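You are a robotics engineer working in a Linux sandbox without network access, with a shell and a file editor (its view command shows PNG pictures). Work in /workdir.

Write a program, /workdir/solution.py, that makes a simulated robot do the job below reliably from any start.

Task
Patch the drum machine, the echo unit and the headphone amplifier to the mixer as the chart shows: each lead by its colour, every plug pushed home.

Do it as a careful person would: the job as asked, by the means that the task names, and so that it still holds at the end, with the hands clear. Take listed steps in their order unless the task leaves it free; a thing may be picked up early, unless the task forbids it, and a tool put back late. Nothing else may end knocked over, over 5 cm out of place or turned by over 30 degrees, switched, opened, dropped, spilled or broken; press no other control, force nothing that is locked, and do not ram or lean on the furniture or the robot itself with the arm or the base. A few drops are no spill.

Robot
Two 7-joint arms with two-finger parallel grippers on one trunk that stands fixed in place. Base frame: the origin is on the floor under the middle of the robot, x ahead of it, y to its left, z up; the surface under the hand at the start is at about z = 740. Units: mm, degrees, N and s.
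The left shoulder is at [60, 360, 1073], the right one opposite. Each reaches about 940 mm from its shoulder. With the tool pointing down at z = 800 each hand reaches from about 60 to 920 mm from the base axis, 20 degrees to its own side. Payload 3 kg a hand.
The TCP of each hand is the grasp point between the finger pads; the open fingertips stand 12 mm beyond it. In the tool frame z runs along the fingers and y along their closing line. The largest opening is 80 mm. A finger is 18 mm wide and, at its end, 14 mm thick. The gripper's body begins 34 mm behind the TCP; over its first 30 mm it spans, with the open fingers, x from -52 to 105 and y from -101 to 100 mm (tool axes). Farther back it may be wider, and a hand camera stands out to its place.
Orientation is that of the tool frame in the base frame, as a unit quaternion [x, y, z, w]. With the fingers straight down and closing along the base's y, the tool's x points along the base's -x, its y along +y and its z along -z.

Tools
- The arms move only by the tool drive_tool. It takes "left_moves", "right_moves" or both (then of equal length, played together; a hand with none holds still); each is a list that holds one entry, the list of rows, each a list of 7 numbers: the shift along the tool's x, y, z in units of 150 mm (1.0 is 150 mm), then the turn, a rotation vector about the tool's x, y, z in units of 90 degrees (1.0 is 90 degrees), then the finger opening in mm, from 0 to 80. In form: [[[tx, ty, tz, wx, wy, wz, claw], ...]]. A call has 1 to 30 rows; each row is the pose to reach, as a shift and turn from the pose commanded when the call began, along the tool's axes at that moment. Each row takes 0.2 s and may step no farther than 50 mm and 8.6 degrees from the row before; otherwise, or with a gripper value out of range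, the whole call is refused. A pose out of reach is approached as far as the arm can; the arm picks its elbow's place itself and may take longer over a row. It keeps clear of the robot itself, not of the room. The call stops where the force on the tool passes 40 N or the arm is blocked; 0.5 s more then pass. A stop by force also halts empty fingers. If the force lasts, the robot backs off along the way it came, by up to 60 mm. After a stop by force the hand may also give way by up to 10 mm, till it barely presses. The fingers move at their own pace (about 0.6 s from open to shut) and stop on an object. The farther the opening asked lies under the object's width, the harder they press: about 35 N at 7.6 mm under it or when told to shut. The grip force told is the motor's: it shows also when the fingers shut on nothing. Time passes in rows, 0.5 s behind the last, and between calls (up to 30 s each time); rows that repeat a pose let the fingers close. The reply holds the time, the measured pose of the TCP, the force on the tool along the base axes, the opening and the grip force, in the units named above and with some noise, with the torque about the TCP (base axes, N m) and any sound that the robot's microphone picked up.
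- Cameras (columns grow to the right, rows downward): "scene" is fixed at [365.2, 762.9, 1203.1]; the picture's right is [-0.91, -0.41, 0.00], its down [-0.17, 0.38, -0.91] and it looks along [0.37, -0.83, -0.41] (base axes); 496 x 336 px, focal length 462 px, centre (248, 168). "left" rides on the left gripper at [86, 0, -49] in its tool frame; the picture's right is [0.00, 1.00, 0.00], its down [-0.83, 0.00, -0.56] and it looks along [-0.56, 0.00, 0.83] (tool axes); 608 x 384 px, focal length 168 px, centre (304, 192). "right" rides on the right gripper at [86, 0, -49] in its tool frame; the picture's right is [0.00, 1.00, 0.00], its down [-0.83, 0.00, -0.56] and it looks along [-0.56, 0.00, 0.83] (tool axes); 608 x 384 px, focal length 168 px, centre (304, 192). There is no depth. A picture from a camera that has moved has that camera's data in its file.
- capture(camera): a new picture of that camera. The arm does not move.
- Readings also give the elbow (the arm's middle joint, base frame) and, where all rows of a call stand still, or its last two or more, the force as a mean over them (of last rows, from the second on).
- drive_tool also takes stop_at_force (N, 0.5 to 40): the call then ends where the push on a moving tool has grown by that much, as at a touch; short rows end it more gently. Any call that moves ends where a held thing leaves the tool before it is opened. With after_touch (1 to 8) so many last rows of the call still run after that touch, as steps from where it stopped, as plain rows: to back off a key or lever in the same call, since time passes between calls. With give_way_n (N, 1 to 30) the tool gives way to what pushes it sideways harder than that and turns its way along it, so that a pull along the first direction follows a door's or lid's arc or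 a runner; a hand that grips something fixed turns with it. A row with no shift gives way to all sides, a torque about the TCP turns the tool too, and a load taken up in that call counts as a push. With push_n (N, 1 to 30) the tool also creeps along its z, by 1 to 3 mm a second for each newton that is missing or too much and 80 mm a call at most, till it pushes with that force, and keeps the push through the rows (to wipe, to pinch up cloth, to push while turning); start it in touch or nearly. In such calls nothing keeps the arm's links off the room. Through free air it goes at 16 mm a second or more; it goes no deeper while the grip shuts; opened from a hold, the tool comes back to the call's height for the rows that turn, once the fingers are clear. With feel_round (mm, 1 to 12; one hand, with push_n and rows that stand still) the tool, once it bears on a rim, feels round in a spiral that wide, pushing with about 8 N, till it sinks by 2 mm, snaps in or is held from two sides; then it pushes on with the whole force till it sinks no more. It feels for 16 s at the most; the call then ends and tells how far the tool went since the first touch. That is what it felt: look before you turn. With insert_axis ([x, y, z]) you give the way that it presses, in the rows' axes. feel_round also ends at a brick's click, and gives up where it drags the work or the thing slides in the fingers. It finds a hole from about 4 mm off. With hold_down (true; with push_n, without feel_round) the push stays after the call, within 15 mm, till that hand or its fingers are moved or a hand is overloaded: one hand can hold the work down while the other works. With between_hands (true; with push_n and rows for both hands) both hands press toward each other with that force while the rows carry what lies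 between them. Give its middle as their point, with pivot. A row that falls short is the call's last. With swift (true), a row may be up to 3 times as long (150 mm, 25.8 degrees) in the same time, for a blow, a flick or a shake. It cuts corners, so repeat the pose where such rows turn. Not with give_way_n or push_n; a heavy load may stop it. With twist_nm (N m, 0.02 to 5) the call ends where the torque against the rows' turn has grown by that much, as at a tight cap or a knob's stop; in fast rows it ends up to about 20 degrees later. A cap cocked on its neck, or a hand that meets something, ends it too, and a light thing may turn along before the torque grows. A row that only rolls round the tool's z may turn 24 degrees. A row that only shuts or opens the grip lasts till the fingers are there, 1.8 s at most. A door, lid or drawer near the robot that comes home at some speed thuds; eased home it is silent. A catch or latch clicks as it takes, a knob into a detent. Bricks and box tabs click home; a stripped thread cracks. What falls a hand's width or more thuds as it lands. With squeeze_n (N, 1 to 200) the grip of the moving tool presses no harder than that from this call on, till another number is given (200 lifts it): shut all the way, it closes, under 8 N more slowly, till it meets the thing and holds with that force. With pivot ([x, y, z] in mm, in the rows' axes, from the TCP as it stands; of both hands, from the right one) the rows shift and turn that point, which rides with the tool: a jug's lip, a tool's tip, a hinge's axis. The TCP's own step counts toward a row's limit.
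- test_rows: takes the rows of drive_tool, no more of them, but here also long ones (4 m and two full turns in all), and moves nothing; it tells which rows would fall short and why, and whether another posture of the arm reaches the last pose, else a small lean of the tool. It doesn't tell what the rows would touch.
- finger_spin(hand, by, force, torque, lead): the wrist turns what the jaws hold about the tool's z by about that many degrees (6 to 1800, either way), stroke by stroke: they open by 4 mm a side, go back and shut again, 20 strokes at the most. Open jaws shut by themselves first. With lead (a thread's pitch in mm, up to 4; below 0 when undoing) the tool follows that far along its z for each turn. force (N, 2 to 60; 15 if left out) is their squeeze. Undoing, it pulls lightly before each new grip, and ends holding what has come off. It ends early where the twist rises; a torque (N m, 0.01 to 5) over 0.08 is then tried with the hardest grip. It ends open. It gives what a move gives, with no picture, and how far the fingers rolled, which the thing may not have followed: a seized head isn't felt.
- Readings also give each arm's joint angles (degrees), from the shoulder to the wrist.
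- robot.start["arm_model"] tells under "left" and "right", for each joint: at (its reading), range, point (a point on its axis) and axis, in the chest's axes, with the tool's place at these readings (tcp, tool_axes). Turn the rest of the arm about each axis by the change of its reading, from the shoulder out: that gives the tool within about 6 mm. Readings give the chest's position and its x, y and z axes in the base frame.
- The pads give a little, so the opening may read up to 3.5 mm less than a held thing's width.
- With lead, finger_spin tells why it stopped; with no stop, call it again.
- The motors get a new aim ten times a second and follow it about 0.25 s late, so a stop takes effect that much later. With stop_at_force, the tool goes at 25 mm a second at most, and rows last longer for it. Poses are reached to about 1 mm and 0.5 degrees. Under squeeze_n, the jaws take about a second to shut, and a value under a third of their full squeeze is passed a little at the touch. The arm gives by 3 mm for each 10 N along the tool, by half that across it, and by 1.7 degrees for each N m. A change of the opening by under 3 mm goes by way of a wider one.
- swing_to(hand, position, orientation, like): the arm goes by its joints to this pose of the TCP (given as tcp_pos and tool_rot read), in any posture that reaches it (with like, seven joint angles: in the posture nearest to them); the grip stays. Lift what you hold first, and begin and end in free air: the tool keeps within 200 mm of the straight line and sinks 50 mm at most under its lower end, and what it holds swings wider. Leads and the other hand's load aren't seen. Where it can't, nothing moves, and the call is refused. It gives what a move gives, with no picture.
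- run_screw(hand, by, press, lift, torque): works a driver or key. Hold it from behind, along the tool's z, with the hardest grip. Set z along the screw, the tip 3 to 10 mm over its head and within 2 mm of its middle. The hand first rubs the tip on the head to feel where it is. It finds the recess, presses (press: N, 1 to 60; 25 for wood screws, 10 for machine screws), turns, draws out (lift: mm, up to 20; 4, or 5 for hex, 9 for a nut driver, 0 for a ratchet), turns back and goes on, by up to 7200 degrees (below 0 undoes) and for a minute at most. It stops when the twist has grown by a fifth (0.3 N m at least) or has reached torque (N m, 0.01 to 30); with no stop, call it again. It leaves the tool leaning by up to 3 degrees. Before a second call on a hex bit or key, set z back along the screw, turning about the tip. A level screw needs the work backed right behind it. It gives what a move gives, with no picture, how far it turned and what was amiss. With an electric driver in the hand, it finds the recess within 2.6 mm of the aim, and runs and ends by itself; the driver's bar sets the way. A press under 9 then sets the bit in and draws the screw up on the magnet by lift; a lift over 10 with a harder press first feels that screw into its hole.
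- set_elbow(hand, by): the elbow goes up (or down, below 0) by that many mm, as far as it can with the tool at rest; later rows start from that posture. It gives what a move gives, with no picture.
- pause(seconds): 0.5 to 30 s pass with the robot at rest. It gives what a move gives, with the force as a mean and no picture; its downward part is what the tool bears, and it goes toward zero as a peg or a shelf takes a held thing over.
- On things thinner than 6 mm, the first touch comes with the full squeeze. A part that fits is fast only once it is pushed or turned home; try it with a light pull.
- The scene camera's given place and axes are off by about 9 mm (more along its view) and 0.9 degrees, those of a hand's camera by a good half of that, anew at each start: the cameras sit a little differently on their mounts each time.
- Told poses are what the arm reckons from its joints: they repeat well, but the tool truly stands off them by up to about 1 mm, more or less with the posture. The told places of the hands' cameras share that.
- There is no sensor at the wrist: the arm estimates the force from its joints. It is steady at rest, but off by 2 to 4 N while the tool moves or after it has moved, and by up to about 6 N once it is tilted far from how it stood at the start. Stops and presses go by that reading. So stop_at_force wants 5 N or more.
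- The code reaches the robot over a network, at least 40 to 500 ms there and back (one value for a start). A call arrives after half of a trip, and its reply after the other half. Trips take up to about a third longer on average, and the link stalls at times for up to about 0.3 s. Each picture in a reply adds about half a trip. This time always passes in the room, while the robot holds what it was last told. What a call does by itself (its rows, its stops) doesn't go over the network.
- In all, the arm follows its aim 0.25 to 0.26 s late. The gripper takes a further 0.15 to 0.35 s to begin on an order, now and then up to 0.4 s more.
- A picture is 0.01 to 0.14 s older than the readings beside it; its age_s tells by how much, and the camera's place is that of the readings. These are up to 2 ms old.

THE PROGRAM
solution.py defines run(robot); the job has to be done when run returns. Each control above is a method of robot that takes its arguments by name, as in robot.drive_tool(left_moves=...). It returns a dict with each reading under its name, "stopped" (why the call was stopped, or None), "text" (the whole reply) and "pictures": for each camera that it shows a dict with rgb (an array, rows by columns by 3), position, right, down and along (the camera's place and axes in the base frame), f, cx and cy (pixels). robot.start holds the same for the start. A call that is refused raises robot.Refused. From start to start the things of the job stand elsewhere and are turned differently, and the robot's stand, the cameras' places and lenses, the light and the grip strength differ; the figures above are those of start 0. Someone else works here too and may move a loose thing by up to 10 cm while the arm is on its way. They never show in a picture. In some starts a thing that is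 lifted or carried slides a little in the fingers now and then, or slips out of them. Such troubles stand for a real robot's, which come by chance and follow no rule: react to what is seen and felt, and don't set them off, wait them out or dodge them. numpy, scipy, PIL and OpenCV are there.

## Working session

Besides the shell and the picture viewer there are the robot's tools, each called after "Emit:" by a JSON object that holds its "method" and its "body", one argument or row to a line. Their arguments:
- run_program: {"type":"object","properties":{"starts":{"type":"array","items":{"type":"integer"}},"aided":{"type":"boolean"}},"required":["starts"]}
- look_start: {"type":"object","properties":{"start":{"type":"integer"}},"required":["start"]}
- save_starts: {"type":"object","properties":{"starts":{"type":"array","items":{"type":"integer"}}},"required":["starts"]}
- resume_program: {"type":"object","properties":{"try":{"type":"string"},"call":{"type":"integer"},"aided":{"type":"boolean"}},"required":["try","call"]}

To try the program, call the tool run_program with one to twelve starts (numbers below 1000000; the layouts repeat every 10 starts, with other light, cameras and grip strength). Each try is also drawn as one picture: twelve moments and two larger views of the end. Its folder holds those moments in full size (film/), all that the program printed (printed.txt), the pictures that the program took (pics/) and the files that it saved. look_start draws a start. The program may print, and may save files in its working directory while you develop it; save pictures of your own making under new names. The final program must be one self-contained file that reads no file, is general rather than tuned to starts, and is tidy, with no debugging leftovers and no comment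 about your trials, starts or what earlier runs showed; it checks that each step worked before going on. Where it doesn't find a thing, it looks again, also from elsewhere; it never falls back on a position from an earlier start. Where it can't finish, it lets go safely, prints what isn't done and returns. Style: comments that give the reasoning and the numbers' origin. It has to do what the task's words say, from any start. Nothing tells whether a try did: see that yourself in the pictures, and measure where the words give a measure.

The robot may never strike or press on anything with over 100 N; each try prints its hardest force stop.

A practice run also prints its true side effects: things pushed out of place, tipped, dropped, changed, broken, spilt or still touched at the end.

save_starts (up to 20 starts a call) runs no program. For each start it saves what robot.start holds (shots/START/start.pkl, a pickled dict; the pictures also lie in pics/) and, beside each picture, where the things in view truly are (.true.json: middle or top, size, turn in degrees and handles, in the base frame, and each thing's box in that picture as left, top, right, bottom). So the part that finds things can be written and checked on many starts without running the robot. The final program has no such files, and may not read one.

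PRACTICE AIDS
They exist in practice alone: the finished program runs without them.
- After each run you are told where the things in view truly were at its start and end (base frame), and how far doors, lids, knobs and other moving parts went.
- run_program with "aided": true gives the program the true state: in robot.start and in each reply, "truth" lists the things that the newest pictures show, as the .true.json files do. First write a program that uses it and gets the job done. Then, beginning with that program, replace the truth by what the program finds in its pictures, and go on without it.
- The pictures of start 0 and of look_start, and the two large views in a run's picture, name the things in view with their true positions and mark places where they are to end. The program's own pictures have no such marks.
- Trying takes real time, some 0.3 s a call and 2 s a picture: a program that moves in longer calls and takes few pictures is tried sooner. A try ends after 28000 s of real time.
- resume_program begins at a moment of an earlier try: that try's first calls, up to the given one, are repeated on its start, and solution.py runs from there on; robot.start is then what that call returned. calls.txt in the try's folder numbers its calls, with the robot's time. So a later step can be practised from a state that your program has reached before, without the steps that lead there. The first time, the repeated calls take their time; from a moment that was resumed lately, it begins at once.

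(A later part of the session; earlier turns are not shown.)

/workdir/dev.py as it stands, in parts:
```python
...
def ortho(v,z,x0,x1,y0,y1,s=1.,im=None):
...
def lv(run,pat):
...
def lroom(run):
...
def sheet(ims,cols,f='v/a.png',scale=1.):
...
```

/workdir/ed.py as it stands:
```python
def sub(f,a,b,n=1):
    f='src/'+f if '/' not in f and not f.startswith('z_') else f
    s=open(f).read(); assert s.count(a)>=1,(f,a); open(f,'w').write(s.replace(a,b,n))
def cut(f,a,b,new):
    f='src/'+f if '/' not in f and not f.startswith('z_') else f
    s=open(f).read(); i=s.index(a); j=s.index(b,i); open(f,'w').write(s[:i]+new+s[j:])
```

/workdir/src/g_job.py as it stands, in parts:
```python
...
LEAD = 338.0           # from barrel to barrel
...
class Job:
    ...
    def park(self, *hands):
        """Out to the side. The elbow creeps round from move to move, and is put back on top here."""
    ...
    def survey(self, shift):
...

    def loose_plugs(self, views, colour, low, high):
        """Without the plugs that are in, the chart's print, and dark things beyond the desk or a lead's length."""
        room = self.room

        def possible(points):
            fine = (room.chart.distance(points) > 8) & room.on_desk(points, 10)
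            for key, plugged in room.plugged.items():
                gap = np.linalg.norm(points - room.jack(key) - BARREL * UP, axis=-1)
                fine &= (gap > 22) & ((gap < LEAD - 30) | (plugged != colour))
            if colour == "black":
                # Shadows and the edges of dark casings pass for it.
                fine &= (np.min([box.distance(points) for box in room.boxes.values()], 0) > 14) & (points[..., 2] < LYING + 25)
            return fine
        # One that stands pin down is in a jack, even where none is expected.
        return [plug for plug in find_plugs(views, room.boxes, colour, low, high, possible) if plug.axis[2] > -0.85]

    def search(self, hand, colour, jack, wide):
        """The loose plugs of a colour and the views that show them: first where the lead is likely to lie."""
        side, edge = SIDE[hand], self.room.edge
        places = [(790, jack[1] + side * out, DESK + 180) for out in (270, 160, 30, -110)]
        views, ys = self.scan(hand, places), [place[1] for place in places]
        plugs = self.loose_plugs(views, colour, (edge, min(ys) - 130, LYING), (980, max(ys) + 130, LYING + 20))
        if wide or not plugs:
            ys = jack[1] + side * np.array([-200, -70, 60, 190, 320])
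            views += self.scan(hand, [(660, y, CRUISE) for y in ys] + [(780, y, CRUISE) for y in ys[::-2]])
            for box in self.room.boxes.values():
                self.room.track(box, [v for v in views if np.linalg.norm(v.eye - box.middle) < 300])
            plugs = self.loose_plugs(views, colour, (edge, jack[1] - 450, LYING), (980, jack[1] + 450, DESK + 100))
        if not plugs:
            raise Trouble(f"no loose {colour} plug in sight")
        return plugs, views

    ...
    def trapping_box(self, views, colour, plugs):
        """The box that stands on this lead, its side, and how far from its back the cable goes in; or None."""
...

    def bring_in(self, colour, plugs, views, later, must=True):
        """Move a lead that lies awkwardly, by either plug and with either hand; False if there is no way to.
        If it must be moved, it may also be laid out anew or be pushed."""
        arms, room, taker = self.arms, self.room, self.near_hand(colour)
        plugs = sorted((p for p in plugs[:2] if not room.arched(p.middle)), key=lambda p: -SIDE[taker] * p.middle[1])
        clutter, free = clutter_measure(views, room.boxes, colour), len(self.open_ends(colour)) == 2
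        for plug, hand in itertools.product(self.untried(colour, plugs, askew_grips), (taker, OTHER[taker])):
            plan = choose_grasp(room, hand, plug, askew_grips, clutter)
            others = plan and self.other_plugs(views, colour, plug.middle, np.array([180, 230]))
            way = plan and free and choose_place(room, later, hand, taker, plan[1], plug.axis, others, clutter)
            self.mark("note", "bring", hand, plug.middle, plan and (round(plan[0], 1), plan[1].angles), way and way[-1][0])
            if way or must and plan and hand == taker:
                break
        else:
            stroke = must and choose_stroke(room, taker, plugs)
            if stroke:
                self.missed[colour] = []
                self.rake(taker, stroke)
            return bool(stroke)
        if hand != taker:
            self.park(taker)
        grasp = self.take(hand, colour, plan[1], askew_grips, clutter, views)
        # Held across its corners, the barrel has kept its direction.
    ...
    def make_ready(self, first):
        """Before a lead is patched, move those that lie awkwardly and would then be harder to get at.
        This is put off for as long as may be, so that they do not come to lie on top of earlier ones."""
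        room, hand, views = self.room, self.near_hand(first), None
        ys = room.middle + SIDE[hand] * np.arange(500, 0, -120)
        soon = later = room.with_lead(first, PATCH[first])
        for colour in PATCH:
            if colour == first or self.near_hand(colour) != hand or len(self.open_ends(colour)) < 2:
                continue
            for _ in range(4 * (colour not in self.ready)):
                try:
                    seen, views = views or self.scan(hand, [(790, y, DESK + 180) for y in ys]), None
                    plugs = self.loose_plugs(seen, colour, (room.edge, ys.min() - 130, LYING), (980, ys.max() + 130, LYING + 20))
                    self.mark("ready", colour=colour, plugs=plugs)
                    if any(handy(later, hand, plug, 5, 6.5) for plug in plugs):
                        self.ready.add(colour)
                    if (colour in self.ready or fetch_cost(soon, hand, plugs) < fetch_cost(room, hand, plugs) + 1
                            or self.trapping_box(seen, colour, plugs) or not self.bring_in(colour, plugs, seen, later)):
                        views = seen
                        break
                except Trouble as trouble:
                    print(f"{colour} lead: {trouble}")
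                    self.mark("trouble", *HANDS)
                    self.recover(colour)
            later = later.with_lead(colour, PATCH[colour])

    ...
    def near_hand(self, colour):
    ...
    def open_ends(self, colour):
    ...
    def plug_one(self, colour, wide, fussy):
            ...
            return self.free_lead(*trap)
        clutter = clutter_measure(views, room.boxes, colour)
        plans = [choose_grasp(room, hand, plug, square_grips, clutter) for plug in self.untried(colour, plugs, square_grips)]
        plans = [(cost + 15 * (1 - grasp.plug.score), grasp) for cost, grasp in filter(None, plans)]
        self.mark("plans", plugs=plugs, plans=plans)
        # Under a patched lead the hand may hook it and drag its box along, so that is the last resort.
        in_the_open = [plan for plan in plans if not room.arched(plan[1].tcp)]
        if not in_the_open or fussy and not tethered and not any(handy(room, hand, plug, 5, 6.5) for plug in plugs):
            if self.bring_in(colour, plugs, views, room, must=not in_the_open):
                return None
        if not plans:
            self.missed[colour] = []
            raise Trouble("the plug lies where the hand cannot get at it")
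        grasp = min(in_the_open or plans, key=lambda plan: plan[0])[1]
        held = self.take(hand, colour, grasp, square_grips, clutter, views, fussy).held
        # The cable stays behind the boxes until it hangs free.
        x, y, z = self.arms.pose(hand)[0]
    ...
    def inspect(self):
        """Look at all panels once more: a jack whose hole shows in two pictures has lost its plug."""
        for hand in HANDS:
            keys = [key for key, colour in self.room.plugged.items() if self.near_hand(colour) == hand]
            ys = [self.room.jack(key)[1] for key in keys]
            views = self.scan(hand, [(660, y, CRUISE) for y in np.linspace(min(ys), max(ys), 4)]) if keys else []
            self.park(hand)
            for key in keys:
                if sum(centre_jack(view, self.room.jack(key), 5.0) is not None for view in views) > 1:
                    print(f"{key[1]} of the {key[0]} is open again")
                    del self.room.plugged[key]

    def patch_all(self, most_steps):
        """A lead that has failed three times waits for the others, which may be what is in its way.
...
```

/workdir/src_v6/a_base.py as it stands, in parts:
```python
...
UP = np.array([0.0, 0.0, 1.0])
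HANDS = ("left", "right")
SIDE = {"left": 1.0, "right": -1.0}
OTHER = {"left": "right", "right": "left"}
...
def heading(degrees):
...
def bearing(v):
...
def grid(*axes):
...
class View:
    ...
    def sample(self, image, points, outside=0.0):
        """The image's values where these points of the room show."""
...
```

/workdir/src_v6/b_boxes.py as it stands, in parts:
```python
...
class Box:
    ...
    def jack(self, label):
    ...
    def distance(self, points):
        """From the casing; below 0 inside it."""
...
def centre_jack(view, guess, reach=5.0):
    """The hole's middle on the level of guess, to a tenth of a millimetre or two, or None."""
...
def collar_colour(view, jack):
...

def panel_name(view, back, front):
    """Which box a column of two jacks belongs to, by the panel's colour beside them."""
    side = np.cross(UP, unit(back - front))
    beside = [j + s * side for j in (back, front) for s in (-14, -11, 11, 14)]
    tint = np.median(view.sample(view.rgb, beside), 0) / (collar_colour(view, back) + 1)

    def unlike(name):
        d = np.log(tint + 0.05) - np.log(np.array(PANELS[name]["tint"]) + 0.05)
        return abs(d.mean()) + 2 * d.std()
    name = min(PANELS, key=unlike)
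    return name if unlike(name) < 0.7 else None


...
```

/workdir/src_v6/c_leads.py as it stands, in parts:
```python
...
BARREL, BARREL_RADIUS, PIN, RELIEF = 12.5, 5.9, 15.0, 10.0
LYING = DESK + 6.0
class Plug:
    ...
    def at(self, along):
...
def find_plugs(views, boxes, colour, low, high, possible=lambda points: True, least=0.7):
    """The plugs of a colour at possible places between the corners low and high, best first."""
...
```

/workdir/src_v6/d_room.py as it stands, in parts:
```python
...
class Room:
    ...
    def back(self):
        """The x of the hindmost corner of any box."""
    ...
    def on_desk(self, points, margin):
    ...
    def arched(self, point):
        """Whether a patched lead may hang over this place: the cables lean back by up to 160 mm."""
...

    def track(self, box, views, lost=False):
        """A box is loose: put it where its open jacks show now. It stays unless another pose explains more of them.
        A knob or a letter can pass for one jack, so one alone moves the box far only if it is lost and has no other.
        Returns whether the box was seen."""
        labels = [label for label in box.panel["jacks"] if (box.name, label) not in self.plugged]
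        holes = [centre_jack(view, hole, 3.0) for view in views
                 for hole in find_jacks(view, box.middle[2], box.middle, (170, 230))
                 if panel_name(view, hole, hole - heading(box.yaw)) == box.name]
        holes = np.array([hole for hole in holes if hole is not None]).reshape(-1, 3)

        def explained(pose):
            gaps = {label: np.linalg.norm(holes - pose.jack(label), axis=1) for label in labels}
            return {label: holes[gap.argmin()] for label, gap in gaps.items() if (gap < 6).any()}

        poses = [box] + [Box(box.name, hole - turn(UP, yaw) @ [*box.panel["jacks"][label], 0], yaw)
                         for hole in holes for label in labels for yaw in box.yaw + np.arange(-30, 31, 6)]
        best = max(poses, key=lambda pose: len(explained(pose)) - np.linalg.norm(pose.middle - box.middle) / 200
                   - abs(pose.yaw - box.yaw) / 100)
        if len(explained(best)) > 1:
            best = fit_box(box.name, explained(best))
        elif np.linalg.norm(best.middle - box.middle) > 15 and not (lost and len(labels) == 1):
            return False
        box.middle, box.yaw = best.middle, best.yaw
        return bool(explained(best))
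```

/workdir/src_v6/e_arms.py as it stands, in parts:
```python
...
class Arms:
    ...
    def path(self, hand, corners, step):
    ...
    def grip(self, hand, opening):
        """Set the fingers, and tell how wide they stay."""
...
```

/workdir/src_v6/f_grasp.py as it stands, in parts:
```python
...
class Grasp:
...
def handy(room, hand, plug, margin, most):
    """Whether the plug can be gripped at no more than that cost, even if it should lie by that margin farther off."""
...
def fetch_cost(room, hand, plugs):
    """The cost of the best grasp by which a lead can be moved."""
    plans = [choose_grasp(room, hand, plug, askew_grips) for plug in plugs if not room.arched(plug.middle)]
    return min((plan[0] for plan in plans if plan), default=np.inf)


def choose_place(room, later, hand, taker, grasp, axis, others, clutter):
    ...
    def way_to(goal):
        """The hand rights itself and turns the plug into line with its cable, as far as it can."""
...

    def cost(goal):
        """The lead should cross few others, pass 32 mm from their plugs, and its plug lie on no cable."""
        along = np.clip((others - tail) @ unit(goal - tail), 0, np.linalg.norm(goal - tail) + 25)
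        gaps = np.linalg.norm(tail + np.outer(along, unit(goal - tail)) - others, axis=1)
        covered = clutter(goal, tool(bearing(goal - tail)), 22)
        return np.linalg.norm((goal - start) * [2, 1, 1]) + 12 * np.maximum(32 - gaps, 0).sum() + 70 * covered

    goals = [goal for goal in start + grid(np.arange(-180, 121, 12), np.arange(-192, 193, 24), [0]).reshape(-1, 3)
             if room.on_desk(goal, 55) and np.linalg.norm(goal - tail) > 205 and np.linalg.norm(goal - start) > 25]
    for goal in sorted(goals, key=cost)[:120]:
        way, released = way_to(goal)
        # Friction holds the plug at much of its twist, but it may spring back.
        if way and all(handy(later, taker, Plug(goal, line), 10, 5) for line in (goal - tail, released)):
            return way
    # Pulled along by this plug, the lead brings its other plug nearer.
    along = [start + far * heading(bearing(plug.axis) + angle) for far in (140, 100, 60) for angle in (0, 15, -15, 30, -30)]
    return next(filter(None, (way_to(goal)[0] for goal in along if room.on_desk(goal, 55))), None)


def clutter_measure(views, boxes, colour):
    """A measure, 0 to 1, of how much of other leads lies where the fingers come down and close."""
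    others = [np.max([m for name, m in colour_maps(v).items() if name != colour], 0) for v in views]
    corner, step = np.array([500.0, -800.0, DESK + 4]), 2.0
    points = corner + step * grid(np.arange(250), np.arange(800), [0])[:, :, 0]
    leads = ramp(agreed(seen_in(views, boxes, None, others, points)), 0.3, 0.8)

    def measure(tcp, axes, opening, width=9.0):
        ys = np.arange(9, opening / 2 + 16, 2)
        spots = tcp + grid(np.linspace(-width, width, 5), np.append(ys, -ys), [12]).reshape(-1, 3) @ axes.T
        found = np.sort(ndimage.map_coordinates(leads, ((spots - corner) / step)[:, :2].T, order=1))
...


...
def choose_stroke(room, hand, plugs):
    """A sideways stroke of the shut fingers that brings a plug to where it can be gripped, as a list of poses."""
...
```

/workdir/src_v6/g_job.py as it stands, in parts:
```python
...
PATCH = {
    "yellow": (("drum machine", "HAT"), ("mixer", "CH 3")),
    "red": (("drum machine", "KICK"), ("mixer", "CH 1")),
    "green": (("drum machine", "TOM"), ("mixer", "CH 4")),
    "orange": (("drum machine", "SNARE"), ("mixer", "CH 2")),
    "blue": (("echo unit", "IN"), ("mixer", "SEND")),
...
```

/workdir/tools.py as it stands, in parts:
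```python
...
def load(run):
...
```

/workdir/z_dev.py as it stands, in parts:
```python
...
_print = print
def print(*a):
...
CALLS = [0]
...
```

```bash
cd /workdir; cat t55.py; grep -n -A14 -E "^(case )?(5|30)\b" sim1.txt | cut -c1-220 | head -60; head -20 sim1.txt | cut -c1-200
```

```text
# offline: which leads get fetched when, on real and on random layouts
exec(open('dev.py').read())
import sys
rng=np.random.default_rng(int(sys.argv[1]))
noclutter=lambda *a,**k:0
for n in range(int(sys.argv[2])):
    s=rng.integers(10); R=lroom(f'017_start1{s}')
    P={}
    for i,c in enumerate("red orange yellow green blue purple pink black".split()):
        while True:
            a=np.array([750+40*(i%4)+rng.uniform(-22,22)+(rng.uniform(0,25) if c=='black' else 0), R.middle+(80 if i<4 else -385)+rng.uniform(-60,60)*(1 if i<4 else .9)+(0 if i<4 else -0),746])
            ang=90+np.clip(rng.standard_t(2)*3.5,-21,21); b=a+333*heading(ang)
            if min(R.clearance(np.array([a,b,a-27*heading(ang),b+27*heading(ang)])))>8: break
        P[c]=[Plug(a,heading(ang+180+rng.normal()*4)),Plug(b,heading(ang+rng.normal()*6))]
    log=[]
    def fetch(c,later,must):
        taker='left' if PATCH[c][0][0]=='drum machine' else 'right'
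        plugs=sorted((p for p in P[c] if not R.arched(p.middle)),key=lambda p:-SIDE[taker]*p.middle[1])
        for p,hand in itertools.product(plugs,(taker,OTHER[taker])):
            plan=choose_grasp(R,hand,p,askew_grips)
            others=[q for d in P if d!=c and d not in R.plugged.values() for q in P[d]]
            way=plan and choose_place(R,later,hand,taker,plan[1],p.axis,others,noclutter)
            if way:
                goal=way[-1][0]*[1,1,0]+LYING*UP; tail=p.at(-220); o=[q for q in P[c] if q is not p][0]
                ax=unit(goal-tail); 
                if np.linalg.norm(goal-o.middle)>336: o=Plug(goal-336*unit(goal-o.middle),-unit(goal-o.middle))
                P[c]=[Plug(goal,ax),o]; log.append(f"fetch {c} {hand[0]} {p.middle[:2].round()} c{plan[0]:.1f}->{goal[:2].round()}"); return True
        st=must and choose_stroke(R,taker,plugs)
        log.append(f"** {c} {'RAKE' if st else 'NOFETCH'} must={must} {[p.middle[:2].round().tolist() for p in P[c]]} mid {R.middle:.0f} chart {R.chart.foot[:2].round()}"); return False
    for c,keys in PATCH.items():
        hand='left' if keys[0][0]=='drum machine' else 'right'
        soon=later=R.with_lead(c,keys)
        for d in PATCH:
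            if d==c or d in R.plugged.values() or (PATCH[d][0][0]=='drum machine')!=(hand=='left'): continue
            for _ in range(4):
                if any(handy(later,hand,p,5,6.5) for p in P[d]) or fetch_cost(soon,hand,P[d])<fetch_cost(R,hand,P[d])+1: break
                log.append(f'(before {c})')
                if not fetch(d,later,True): break
            later=later.with_lead(d,PATCH[d])
        for k in range(4):
            plans=[pl for pl in (choose_grasp(R,hand,p) for p in P[c]) if pl and not R.arched(pl[1].tcp)]
            if not plans or k<2 and not any(handy(R,hand,p,5,6.5) for p in P[c]):
                if fetch(c,R,not plans): continue
            break
        if not plans: log.append(f'!!!! {c} no plan')
        R=soon
    print(n,s,*log,sep=' | ',flush=True)
6:5 | 7 | (before yellow) | fetch green r [852. -37.] c1.4->[ 802. -169.] | fetch yellow r [850. -57.] c1.4->[ 808. -192.] | fetch yellow r [ 808. -192.] c0.7->[ 766. -326.] | fetch yellow r [ 766. -326.] c0.8->[ 760. -4
7-6 | 4 | fetch black r [ 889. -351.] c1.6->[ 864. -400.]
8-7 | 9 | fetch black r [ 884. -488.] c1.6->[ 860. -511.]
9-8 | 9 | fetch black r [ 892. -510.] c1.8->[ 866. -532.]
10-9 | 3 | (before pink) | fetch black r [ 905. -410.] c2.0->[ 855. -407.]
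11-10 | 3 | fetch black r [ 889. -412.] c1.2->[ 863. -434.]
12-11 | 4
13-12 | 0 | fetch red l [644. 244.] c0.6->[656. 269.] | fetch green l [917. 286.] c3.1->[868. 333.] | fetch black r [ 886. -505.] c1.6->[ 849. -504.]
14-13 | 5 | fetch green l [900. 242.] c1.7->[874. 263.] | (before pink) | fetch black r [ 904. -554.] c4.5->[ 783. -505.]
15-14 | 9 | fetch yellow l [862. 232.] c0.5->[826. 233.]
16-15 | 5 | fetch black r [ 899. -514.] c3.1->[ 862. -513.]
17-16 | 5
18-17 | 0 | fetch green l [898. 303.] c1.4->[849. 352.] | (before blue) | fetch black r [ 912. -449.] c2.8->[ 863. -472.]
19-18 | 3
20-19 | 8 | fetch green l [919. 360.] c3.1->[858. 359.] | fetch black r [ 887. -507.] c3.3->[ 861. -532.]
--
31:30 | 9 | (before yellow) | fetch green r [891. -64.] c5.3->[ 825. -142.] | (before yellow) | fetch green r [ 825. -142.] c0.1->[ 779. -274.] | (before yellow) | fetch green r [ 779. -274.] c0.0->[ 599. -226.] | (befor
32-31 | 9 | (before blue) | fetch black r [ 902. -559.] c3.1->[ 817. -533.]
33-32 | 1 | fetch yellow l [910. 268.] c3.1->[848. 267.] | fetch black r [ 893. -506.] c3.1->[ 844. -506.]
34-33 | 4
35-34 | 7 | fetch green l [878. 305.] c1.2->[865. 330.] | fetch black r [ 882. -572.] c1.9->[ 846. -571.]
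36-35 | 0 | (before pink) | fetch black r [ 904. -516.] c2.8->[ 855. -515.]
37-36 | 1 | (before yellow) | fetch green l [850.  13.] c4.5->[788. -67.] | fetch green l [930. 238.] c5.5->[868. 286.]
38-37 | 7 | fetch yellow l [904. 185.] c4.2->[771. 138.] | fetch green l [863. 194.] c0.8->[839. 219.]
39-38 | 7
40-39 | 7 | fetch green l [838. 191.] c0.0->[826. 216.] | (before blue) | fetch black r [ 894. -568.] c1.6->[ 856. -565.]
0 | 4 | fetch black r [ 898. -395.] c2.3->[ 861. -394.]
1 | 5 | fetch green l [862. 219.] c0.4->[825. 220.]
2 | 5
3 | 6 | fetch green l [884. 286.] c1.4->[859. 335.]
4 | 1 | fetch black r [ 897. -490.] c2.3->[ 860. -490.]
5 | 7 | (before yellow) | fetch green r [852. -37.] c1.4->[ 802. -169.] | fetch yellow r [850. -57.] c1.4->[ 808. -192.] | fetch yellow r [ 808. -192.] c0.7->[ 766. -326.] | fetch yellow r [ 766. -326
6 | 4 | fetch black r [ 889. -351.] c1.6->[ 864. -400.]
7 | 9 | fetch black r [ 884. -488.] c1.6->[ 860. -511.]
8 | 9 | fetch black r [ 892. -510.] c1.8->[ 866. -532.]
9 | 3 | (before pink) | fetch black r [ 905. -410.] c2.0->[ 855. -407.]
10 | 3 | fetch black r [ 889. -412.] c1.2->[ 863. -434.]
11 | 4
12 | 0 | fetch red l [644. 244.] c0.6->[656. 269.] | fetch green l [917. 286.] c3.1->[868. 333.] | fetch black r [ 886. -505.] c1.6->[ 849. -504.]
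13 | 5 | fetch green l [900. 242.] c1.7->[874. 263.] | (before pink) | fetch black r [ 904. -554.] c4.5->[ 783. -505.]
14 | 9 | fetch yellow l [862. 232.] c0.5->[826. 233.]
15 | 5 | fetch black r [ 899. -514.] c3.1->[ 862. -513.]
16 | 5
17 | 0 | fetch green l [898. 303.] c1.4->[849. 352.] | (before blue) | fetch black r [ 912. -449.] c2.8->[ 863. -472.]
18 | 3
19 | 8 | fetch green l [919. 360.] c3.1->[858. 359.] | fetch black r [ 887. -507.] c3.3->[ 861. -532.]
```

```bash
cd /workdir; sed -n '6p;31p' sim1.txt | tr '|' '\n'; sed -e 's/^    log=\[\]/    log=[]\n    if n not in (5,30): continue\n    print(R.middle,R.chart.foot,R.chart.yaw,{c:[(p.middle[:2].round(),round(bearing(p.axis))) for p in P[c]] for c in ("yellow","green")})/' -e 's/^            if way:/            print("   ",c,hand,p.middle,round(bearing(p.axis)),plan and round(plan[0],1),bool(way))\n            if way:/' t55.py > t58.py; timeout 500 python t58.py 1 31 | cut -c1-260
```

```text
5 
 7 
 (before yellow) 
 fetch green r [852. -37.] c1.4->[ 802. -169.] 
 fetch yellow r [850. -57.] c1.4->[ 808. -192.] 
 fetch yellow r [ 808. -192.] c0.7->[ 766. -326.] 
 fetch yellow r [ 766. -326.] c0.8->[ 760. -465.] 
 fetch yellow r [ 843. -140.] c0.8->[804.  -7.] 
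 !!!! yellow no plan 
 (before red) 
 fetch green l [908. 150.] c4.8->[858. 269.]
30 
 9 
 (before yellow) 
 fetch green r [891. -64.] c5.3->[ 825. -142.] 
 (before yellow) 
 fetch green r [ 825. -142.] c0.1->[ 779. -274.] 
 (before yellow) 
 fetch green r [ 779. -274.] c0.0->[ 599. -226.] 
 (before pink) 
 fetch black r [ 867. -586.] c1.6->[ 830. -607.]
-167.87137005646866 [ 918.95 -228.    740.  ] 5.0 {'yellow': [(array([850., -57.]), -107), (array([970., 253.]), 64)], 'green': [(array([852., -37.]), -110), (array([951., 281.]), 68)]}
    green left [951.13 281.13 746.  ] 68 None False
    green right [951.13 281.13 746.  ] 68 None False
    green left [851.61 -36.65 746.  ] -110 None False
    green right [851.61 -36.65 746.  ] -110 1.4 True
    yellow left [969.72 253.41 746.  ] 64 None False
    yellow right [969.72 253.41 746.  ] 64 None False
    yellow left [850.38 -57.47 746.  ] -107 None False
    yellow right [850.38 -57.47 746.  ] -107 1.4 True
    yellow left [922.44 123.55 746.  ] 70 None False
    yellow right [922.44 123.55 746.  ] 70 None False
    yellow left [ 807.51 -192.18  746.  ] -108 None False
    yellow right [ 807.51 -192.18  746.  ] -108 0.7 True
    yellow left [876.39  -8.3  746.  ] 71 None False
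    yellow right [876.39  -8.3  746.  ] 71 None False
    yellow left [ 765.58 -325.51  746.  ] -107 None False
    yellow right [ 765.58 -325.51  746.  ] -107 0.8 True
    yellow left [ 843.02 -139.59  746.  ] 76 None False
    yellow right [ 843.02 -139.59  746.  ] 76 0.8 True
    green left [907.74 149.88 746.  ] 72 4.8 True
5 | 7 | (before yellow) | fetch green r [852. -37.] c1.4->[ 802. -169.] | fetch yellow r [850. -57.] c1.4->[ 808. -192.] | fetch yellow r [ 808. -192.] c0.7->[ 766. -326.] | fetch yellow r [ 766. -326.] c0.8->[ 760. -465.] | fetch yellow r [ 843. -140.] c0.8->
-153.21839563288566 [955.35 -36.   740.  ] 10.0 {'yellow': [(array([823., -16.]), -83), (array([770., 313.]), 105)], 'green': [(array([891., -64.]), -100), (array([1010.,  247.]), 70)]}
    green left [1010.25  246.73  746.  ] 70 None False
    green right [1010.25  246.73  746.  ] 70 None False
    green left [890.91 -64.16 746.  ] -100 None False
    green right [890.91 -64.16 746.  ] -100 5.3 True
    green left [969.66 161.57 746.  ] 65 None False
    green right [969.66 161.57 746.  ] 65 None False
    green left [ 825.1  -141.74  746.  ] -109 None False
    green right [ 825.1  -141.74  746.  ] -109 0.1 True
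    green left [913.55  33.64 746.  ] 66 None False
    green right [913.55  33.64 746.  ] 66 None False
    green left [ 778.6  -274.07  746.  ] -109 None False
    green right [ 778.6  -274.07  746.  ] -109 0.0 True
    black right [ 867.35 -586.43  746.  ] -96 1.6 True
30 | 9 | (before yellow) | fetch green r [891. -64.] c5.3->[ 825. -142.] | (before yellow) | fetch green r [ 825. -142.] c0.1->[ 779. -274.] | (before yellow) | fetch green r [ 779. -274.] c0.0->[ 599. -226.] | (before pink) | fetch black r [ 867. -586.] c1.6-
```

```bash
cd /workdir; python - <<'E'
from ed import *
cut('f_grasp.py','''    goals = [goal for goal in start + grid(''','''def clutter_measure''','''    goals = [goal for goal in start + grid(np.arange(-180, 121, 12), np.arange(-192, 193, 24), [0]).reshape(-1, 3)
             if room.on_desk(goal, 55) and np.linalg.norm(goal - start) > 25]
    # If need be, the plug goes back a little along its cable, which then lies in a bow.
    for least, most in ((205, np.inf), (130, 205)):
        for goal in sorted((goal for goal in goals if least < np.linalg.norm(goal - tail) <= most), key=cost)[:120]:
            way, released = way_to(goal)
            # Friction holds the plug at much of its twist, but it may spring back.
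            if way and all(handy(later, taker, Plug(goal, line), 10, 5) for line in (goal - tail, released)):
                return way
    # Pulled along by this plug, the lead brings its other plug nearer; but it has to stay on the taker's side.
    along = [start + far * heading(bearing(plug.axis) + angle) for far in (140, 100, 60) for angle in (0, 15, -15, 30, -30)]
    along = [goal for goal in along if room.on_desk(goal, 55) and SIDE[taker] * (goal[1] - room.middle) > -40]
    return next(filter(None, (way_to(goal)[0] for goal in along)), None)


''')
E
timeout 550 python t58.py 1 31 | cut -c1-460
```

```text
-167.87137005646866 [ 918.95 -228.    740.  ] 5.0 {'yellow': [(array([850., -57.]), -107), (array([970., 253.]), 64)], 'green': [(array([852., -37.]), -110), (array([951., 281.]), 68)]}
    green left [951.13 281.13 746.  ] 68 None False
    green right [951.13 281.13 746.  ] 68 None False
    green left [851.61 -36.65 746.  ] -110 None False
    green right [851.61 -36.65 746.  ] -110 1.4 True
    yellow left [969.72 253.41 746.  ] 64 None False
    yellow right [969.72 253.41 746.  ] 64 None False
    yellow left [850.38 -57.47 746.  ] -107 None False
    yellow right [850.38 -57.47 746.  ] -107 1.4 True
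    green left [907.74 149.88 746.  ] 72 4.8 True
5 | 7 | (before yellow) | fetch green r [852. -37.] c1.4->[ 802. -169.] | fetch yellow r [850. -57.] c1.4->[753. 109.] | (before red) | fetch green l [908. 150.] c4.8->[858. 269.]
-153.21839563288566 [955.35 -36.   740.  ] 10.0 {'yellow': [(array([823., -16.]), -83), (array([770., 313.]), 105)], 'green': [(array([891., -64.]), -100), (array([1010.,  247.]), 70)]}
    green left [1010.25  246.73  746.  ] 70 None False
    green right [1010.25  246.73  746.  ] 70 None False
    green left [890.91 -64.16 746.  ] -100 None False
    green right [890.91 -64.16 746.  ] -100 5.3 True
    black right [ 867.35 -586.43  746.  ] -96 1.6 True
30 | 9 | (before yellow) | fetch green r [891. -64.] c5.3->[793. 127.] | (before pink) | fetch black r [ 867. -586.] c1.6->[ 830. -607.]
```

```bash
cd /workdir; cat > t59.py <<'E'
exec(open('dev.py').read())
import os
ims=[]
for run in ('034_start54','034_start55','034_start33','034_start37','034_start39','034_start50','033_start31','033_start32','033_start36','033_start40','033_start44'):
    R=lroom(run); st=pickle.load(open(sorted(glob.glob(f'runs/{run}/state*.pkl'))[-1 if run!='034_start54' else 20],'rb'))
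    R.boxes={n:Box(n,*p) for n,p in st['boxes'].items()}
    names=sorted(os.path.basename(f)[:-4] for f in glob.glob(f'runs/{run}/v*.pkl'))
    V=[lv(run,n)[0] for n in (names[-8:] if run!='034_start54' else [n for n in names if 266<=int(n[1:4])<=273])]
    for c,keys in PATCH.items():
        for k in keys:
            hits=[(v,centre_jack(v,R.jack(k),5.0)) for v in V]; hits=[(v,h) for v,h in hits if h is not None]
            if hits:
                print(run,k,[(v.name,h-R.jack(k)) for v,h in hits])
                for v,h in hits: ims.append(ortho(v,h[2],h[0]-25,h[0]+25,h[1]-25,h[1]+25,0.25))
sheet(ims,6)
E
python t59.py
```

```text
034_start54 ('drum machine', 'HAT') [('v269_l_scan', array([-0.41, -0.93,  0.  ]))]
034_start54 ('headphone amp', 'LEFT') [('v271_r_scan', array([-1.24,  1.01,  0.  ])), ('v273_r_scan', array([-2.35,  0.73,  0.  ]))]
034_start54 ('mixer', 'RIGHT') [('v266_l_scan', array([-0.45,  0.47,  0.  ])), ('v267_l_scan', array([-0.69,  0.54,  0.  ])), ('v268_l_scan', array([-0.58,  0.58,  0.  ])), ('v269_l_scan', array([-0.6 ,  0.63,  0.  ])), ('v270_r_scan', array([-0.55,  0.63,  0.  ])), ('v271_r_scan', array([-0.68,  0.44,  0.  ])), ('v272_r_scan', array([-0.55,  0.41,  0.  ])), ('v273_r_scan', array([-0.47,  0.32,  0.  ]))]
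033_start32 ('drum machine', 'HAT') [('v176_l_scan', array([-0.5 , -0.59,  0.  ]))]
033_start36 ('mixer', 'CH 3') [('v150_l_scan', array([1.06, 1.62, 0.  ]))]
```

View /workdir/v/a.png

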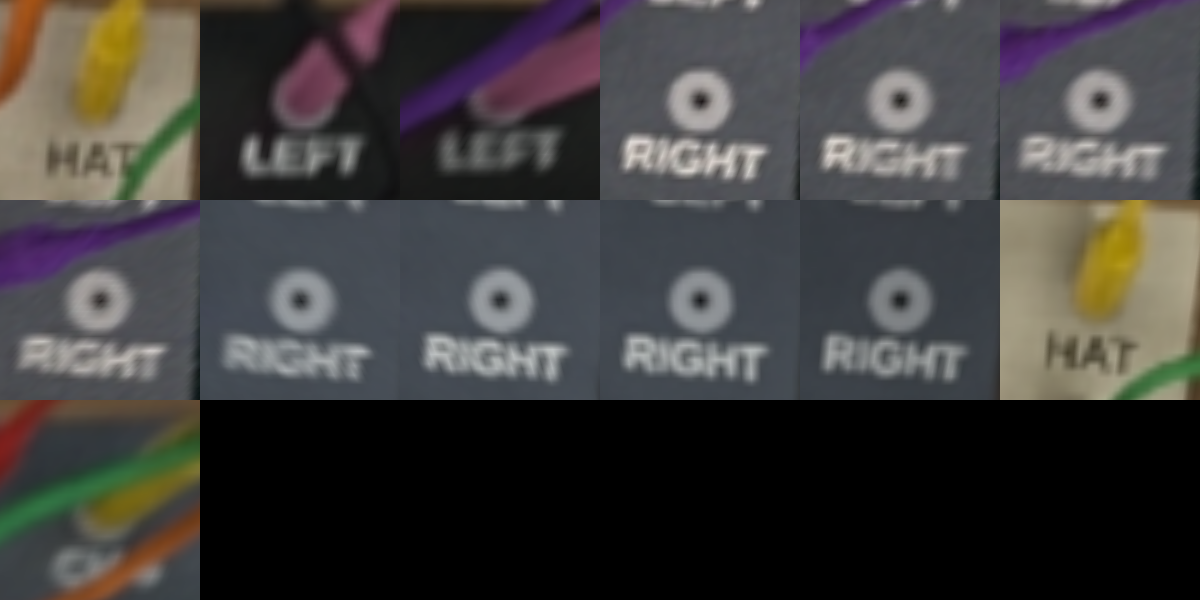

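```bash
cd /workdir; python - <<'E'
from ed import *
sub('b_boxes.py','''def panel_name(''','''def shows_open(view, jack):
    """An open hole is far darker than its collar; the shade at a barrel's foot is only a little so."""
    hole = centre_jack(view, jack)
    return hole is not None and view.sample(view.grey, [hole])[0] < 0.6 * collar_colour(view, hole).min()


def panel_name(''')
sub('g_job.py','''sum(centre_jack(view, self.room.jack(key), 5.0) is not None for view in views) > 1''','''sum(shows_open(view, self.room.jack(key)) for view in views) > 1''')
cut('g_job.py','''    def loose_plugs(''','''    def search(''','''    def loose_plugs(self, views, colour, low, high):
        """Without the plugs that are in, the chart's print, and dark things beyond the desk or a lead's length."""
        room, tethered = self.room, len(self.open_ends(colour)) == 1

        def from_boxes(points):
            return np.min([box.distance(points) for box in room.boxes.values()], 0)

        def possible(points):
            fine = (room.chart.distance(points) > 8) & room.on_desk(points, 10)
            for key, plugged in room.plugged.items():
                gap = np.linalg.norm(points - room.jack(key) - BARREL * UP, axis=-1)
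                fine &= (gap > 45) & (gap < LEAD - 30) if plugged == colour else gap > 22
            if colour == "black":
                # Shadows and the edges of dark casings pass for it.
                fine &= (from_boxes(points) > 14) & (tethered | (points[..., 2] < LYING + 25))
            return fine
        # A plug that has fallen among the patched leads shows only in part, and matches less well.
        plugs = find_plugs(views, room.boxes, colour, low, high, possible, 0.4 if tethered else 0.7)
        # One that stands pin down on a panel is in a jack, even where none is expected.
        return [plug for plug in plugs if plug.axis[2] > -0.85 or from_boxes(plug.at(BARREL)) > 6]

''')
E
sed -i 's/hits=\[(v,h) for v,h in hits if h is not None\]/hits=[(v,h) for v,h in hits if h is not None]; [print("   ",k,shows_open(v,R.jack(k)),v.sample(v.grey,[h])[0]\/collar_colour(v,h).min()) for v,h in hits]/' t59.py; python t59.py | grep "^   "
```

```text
    ('drum machine', 'HAT') False 1.9778097
    ('headphone amp', 'LEFT') False 0.97654426
    ('headphone amp', 'LEFT') False 0.99890643
    ('mixer', 'RIGHT') True 0.23789372
    ('mixer', 'RIGHT') True 0.1833131
    ('mixer', 'RIGHT') True 0.24788933
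    ('mixer', 'RIGHT') True 0.33021426
    ('mixer', 'RIGHT') True 0.31275207
    ('mixer', 'RIGHT') True 0.3117872
    ('mixer', 'RIGHT') True 0.15032054
    ('mixer', 'RIGHT') True 0.27432564
    ('drum machine', 'HAT') False 1.6746459
    ('mixer', 'CH 3') False 1.1788019
```

```bash
cd /workdir; python - <<'E'
from ed import *
sub('g_job.py','''    def bring_in(self, colour, plugs, views, later, must=True):
        """Move a lead that lies awkwardly, by either plug and with either hand; False if there is no way to.
        If it must be moved, it may also be laid out anew or be pushed."""
        arms, room, taker = self.arms, self.room, self.near_hand(colour)
        plugs = sorted((p for p in plugs[:2] if not room.arched(p.middle)), key=lambda p: -SIDE[taker] * p.middle[1])
''','''    def bring_in(self, colour, plugs, views, later, must=True):
        """Move a lead that lies awkwardly, by either plug and with either hand; False if there is no way to.
        If it must be moved, it may also be laid out anew or be pushed."""
        arms, room, taker = self.arms, self.room, self.near_hand(colour)
        plugs = sorted(plugs[:2], key=lambda plug: (room.arched(plug.middle), -SIDE[taker] * plug.middle[1]))
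''')
sub('g_job.py','''stroke = must and choose_stroke(room, taker, plugs)''','''stroke = must and choose_stroke(room, taker, room.in_the_open(plugs))''')
sub('g_job.py','''or self.trapping_box(seen, colour, plugs) or not self.bring_in(colour, plugs, seen, later)):''','''or self.trapping_box(seen, colour, plugs)
                            or not self.bring_in(colour, room.in_the_open(plugs), seen, later)):''')
sub('g_job.py','''            if self.bring_in(colour, plugs, views, room, must=not in_the_open):''','''            if self.bring_in(colour, room.in_the_open(plugs) if plans else plugs, views, room, must=not in_the_open):''')
sub('d_room.py','''    def track(''','''    def in_the_open(self, plugs):
        return [plug for plug in plugs if not self.arched(plug.middle)]

    def track(''')
sub('f_grasp.py','''for plug in plugs if not room.arched(plug.middle)]''','''for plug in room.in_the_open(plugs)]''')
E
cat > drops.py <<'E'
PLANS = {
 0: dict(yellow='catch', red='hand_back', orange='second', green='hand_back', blue='carry', pink='second', purple='hand_back', black='hand_back'),
 1: dict(yellow='hand_back', red='carry', orange='hand_back', green='second', blue='hand_back', pink='catch', purple='second', black='second')}
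DROPS = {}
def drop(job, colour, moment, hand):
    if DROPS.get(colour) == moment:
        del DROPS[colour]; print(f"DROP {colour} {moment} c={CALLS[0]}")
        job.arms.grip(hand, 25); job.arms.grip(hand, 0)
_hb, _pi, _ca = Job.hand_back, Job.plug_in, Job.catch
def hb(self, hand, colour, *a):
    drop(self, colour, 'hand_back', OTHER[hand]); return _hb(self, hand, colour, *a)
def pi(self, hand, colour, key):
    drop(self, colour, 'second' if key[0] == 'mixer' else 'carry', hand); return _pi(self, hand, colour, key)
def ca(self, hand, colour):
    drop(self, colour, 'catch', hand); return _ca(self, hand, colour)
Job.hand_back, Job.plug_in, Job.catch = hb, pi, ca
MARKS = "taken".split(); SCENES = "trouble taken".split()
def run(robot):
    job = Job(robot); job.survey((0, 0, 0)); job.park(*HANDS)
    DROPS.update(PLANS[int(job.room.middle < -90)])
    try:
        job.patch_all(5); job.park(*HANDS); job.inspect()
    except Trouble as t: print("held up", t)
    _print([c for c in PATCH if job.open_ends(c)])
E
cp drops.py exp.py; ./build.sh dev
```

```text
1930 solution.py
```

Emit:
{"method": "run_program", "body": {
  "starts": [64,67],
  "aided": true
}}

```text
start 64: the program ran to its end; ended at 3420 s after 1908 calls; force stops 0; side effects: mix yellow lead a on the floor; mix yellow lead b on the floor; picture: runs/037_start64/film.png
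truly, at the start (base frame, mm): red patch lead middle [758.0, 233.0, 743.0]; red jack plug middle [756.0, 402.0, 746.0], turned 179.0 degrees; red jack plug middle [761.0, 64.0, 746.0], turned 179.0 degrees; orange patch lead middle [796.0, 238.0, 743.0]; orange jack plug middle [797.0, 407.0, 746.0], turned 179.0 degrees; orange jack plug middle [796.0, 69.0, 746.0], turned 1.0 degrees; yellow patch lead middle [837.0, 221.0, 743.0]; yellow jack plug middle [842.0, 390.0, 746.0], turned 178.0 degrees; yellow jack plug middle [831.0, 52.0, 746.0], turned -1.0 degrees; green patch lead middle [901.0, 193.0, 743.0]; green jack plug middle [931.0, 360.0, 746.0], turned 173.0 degrees; green jack plug middle [872.0, 27.0, 746.0], turned 170.0 degrees; blue patch lead middle [758.0, -248.0, 744.0]; blue jack plug middle [764.0, -80.0, 746.0], turned 167.0 degrees; blue jack plug middle [762.0, -417.0, 746.0], turned -72.0 degrees; purple patch lead middle [790.0, -187.0, 743.0]
truly, at the end (base frame, mm): red patch lead middle [761.0, 129.0, 837.0]; red jack plug middle [710.0, 217.0, 796.0], turned -92.0 degrees; red jack plug middle [738.0, 64.0, 801.0], turned 96.0 degrees; orange patch lead middle [710.0, 140.0, 865.0]; orange jack plug middle [667.0, 219.0, 796.0], turned -91.0 degrees; orange jack plug middle [696.0, 62.0, 801.0], turned -176.0 degrees; yellow patch lead middle [353.0, 24.0, 7.0]; green patch lead middle [697.0, 74.0, 835.0]; green jack plug middle [665.0, 177.0, 796.0], turned -139.0 degrees; green jack plug middle [698.0, 17.0, 801.0], turned -177.0 degrees; blue patch lead middle [764.0, -160.0, 839.0]; blue jack plug middle [750.0, -204.0, 797.0], turned -39.0 degrees; blue jack plug middle [746.0, -75.0, 802.0], turned 66.0 degrees; purple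 patch lead middle [729.0, -476.0, 743.0]; purple jack plug middle [624.0, -553.0, 746.0], turned -57.0 degrees; purple jack plug middle [810.0, -545.0, 746.0], turned -13.0 degrees
['yellow', 'purple', 'black']

start 67: the program ran to its end; ended at 2903 s after 1589 calls; force stops 0; side effects: none; picture: runs/037_start67/film.png
truly, at the start (base frame, mm): red patch lead middle [738.0, 54.0, 743.0]; red jack plug middle [725.0, 222.0, 746.0], turned -177.0 degrees; red jack plug middle [752.0, -114.0, 746.0], turned -177.0 degrees; orange patch lead middle [791.0, 72.0, 744.0]; orange jack plug middle [811.0, 237.0, 746.0], turned -126.0 degrees; orange jack plug middle [795.0, -97.0, 746.0], turned -3.0 degrees; yellow patch lead middle [846.0, 72.0, 743.0]; yellow jack plug middle [848.0, 241.0, 746.0], turned 179.0 degrees; yellow jack plug middle [845.0, -97.0, 746.0], turned 1.0 degrees; green patch lead middle [791.0, 141.0, 743.0]; green jack plug middle [770.0, 308.0, 746.0], turned -54.0 degrees; green jack plug middle [817.0, -25.0, 746.0], turned -148.0 degrees; blue patch lead middle [728.0, -418.0, 743.0]; blue jack plug middle [736.0, -249.0, 746.0], turned -3.0 degrees; blue jack plug middle [721.0, -586.0, 746.0], turned -24.0 degrees; purple patch lead middle [787.0, -401.0, 743.0]
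truly, at the end (base frame, mm): red patch lead middle [722.0, 20.0, 865.0]; red jack plug middle [691.0, 62.0, 796.0], turned -40.0 degrees; red jack plug middle [685.0, -55.0, 801.0], turned 100.0 degrees; orange patch lead middle [692.0, -33.0, 839.0]; orange jack plug middle [648.0, 59.0, 796.0], turned -41.0 degrees; orange jack plug middle [689.0, -170.0, 796.0], turned 9.0 degrees; yellow patch lead middle [744.0, -17.0, 778.0]; yellow jack plug middle [693.0, 20.0, 796.0], turned -79.0 degrees; yellow jack plug middle [765.0, -158.0, 746.0], turned 179.0 degrees; green patch lead middle [673.0, -87.0, 823.0]; green jack plug middle [650.0, 18.0, 796.0], turned -86.0 degrees; green jack plug middle [618.0, -127.0, 796.0], turned 36.0 degrees; blue patch lead middle [689.0, -282.0, 876.0]; blue jack plug middle [685.0, -195.0, 801.0], turned -5.0 degrees; blue jack plug middle [684.0, -341.0, 796.0], turned -91.0 degrees; purple patch lead middle [690.0, -265.0, 846.0]
['yellow', 'orange', 'green', 'pink']
```

```bash
cd /workdir; python tr.py 037 60 | cut -c1-200
```

```text
037_start64 clean: 1 NOT DONE
    yel c35 v21  <DROP yellow catch c=76>! thud, thud 128.4 77! thud, thud 133.9 79 <the plug slipped out>
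    yel c85 v28  <no loose yellow plug in sight>
    yel c115 v40  <no loose yellow plug in sight>
    red c181 v65 |pS <DROP red hand_back c=248>! thud 435.8 249 <the plug slipped out>
    red c259 v76  rake 
    red c290 v88  lay_down 
    red c318 v95  plough20 |pSp
    ora c384 v109 |pSp <DROP orange second c=472>! thud 871.7 473| <the plug slipped out>
    ora c483 v121 |pSp
    blu c559 v143  <DROP blue carry c=618>! thud 1135.2 619| <the plug slipped out> lay_down 
    pin c775 v187 |pS <DROP pink second c=851>|pppp|pp| <the plug slipped out>
    pin c891 v203 |  track mixer [ 52.1 -34.3 0. 5.9] pSp
    pur c975 v225 |ppp| <the plug slipped out> lay_down 
    pur c1069 v240  <the fingers met something beside the purple plug>
    bla c1107 v254 
    bla c1130 v261 |pS <DROP black hand_back c=1199>! thud 2154.9 1200 <the plug slipped out>
    bla c1210 v272  <no loose black plug in sight>
    yel c1240 v284  <no loose yellow plug in sight>
    yel c1269 v296  <no loose yellow plug in sight>
    gre c1309 v313 |pppS <DROP green hand_back c=1384>! thud 2453.9 1385 <the plug slipped out>
    pur c1396 v324 |pp| <the plug slipped out>! thud 2596.5 1473 lay_down ! thud 2608.4 1477
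    pur c1484 v339 |ppp| <the plug slipped out>! thud 2784.1 1580 lay_down 
    pur c1591 v362 |  track echo unit [72.2 -9. 0. 0. ] pppp|  track echo unit [-0.6 -6.2 0. 0. ] pppp|pp|pp <the purple plug did not go into OUT>! thud 3061.9 1714 lay_down 
    bla c1725 v389  <the fingers met something beside the black plug>
    bla c1764 v403  <the black plug is not where it seemed from afar>
    gre c1800 v417  <the green plug is not where it seemed from afar>
    gre c1817 v423 |  track mixer [5.1 2. 0. 2.1] pSp
037_start67 clean: 1 NOT DONE
    yel c35 v21 |pSp <DROP yellow hand_back c=103>! thud 177.5 104 <the plug slipped out>
    yel c115 v32  <the plug lies where the hand cannot get at it>
    yel c145 v44  <the plug lies where the hand cannot get at it>
    red c175 v56  <DROP red carry c=230>! thud 435.6 231| <the plug slipped out> lay_down 
    red c243 v65 
    ora c381 v94 |ppS <DROP orange hand_back c=446>! thud 842.8 447 <the plug slipped out>
    ora c457 v105  <the orange plug lies less handily than it seemed from afar>
    blu c503 v124 |pSp <DROP blue hand_back c=566>! thud 1069.0 567 <the plug slipped out>
    blu c577 v135  plough10 |ppS
    pin c658 v157  <DROP pink catch c=695>! thud 1312.9 696 <the plug slipped out>
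    pin c704 v164  <no loose pink plug in sight>
    pin c734 v176  <no loose pink plug in sight>
    pur c773 v193 |pSp <DROP purple second c=862>! thud 1590.6 863| <the plug slipped out>
    pur c873 v205 |pppS
    yel c959 v226  <the plug lies where the hand cannot get at it>
    yel c972 v230  <the plug lies where the hand cannot get at it>
    ora c1002 v242  <the orange plug lies less handily than it seemed from afar>
    ora c1035 v256  rake 
    ora c1067 v268  <the orange plug lies less handily than it seemed from afar>
    gre c1102 v282 |pSp <stopped in row 1 (right hand): the held thing left the tool; the comma>! thud 2152.4 1179
    pin c1183 v294  <no loose pink plug in sight>
    pin c1212 v306  <no loose pink plug in sight>
    bla c1242 v318 
    bla c1267 v325 |pSp <DROP black second c=1351>|pp|ppp| <the plug slipped out> lay_down 
    gre c1389 v341  rake 
    gre c1421 v353  <the plug lies where the hand cannot get at it>
    gre c1436 v357  <the plug lies where the hand cannot get at it>
    gre c1466 v369  <the plug lies where the hand cannot get at it>
    bla c1497 v381 |pp|pp|pSp
```

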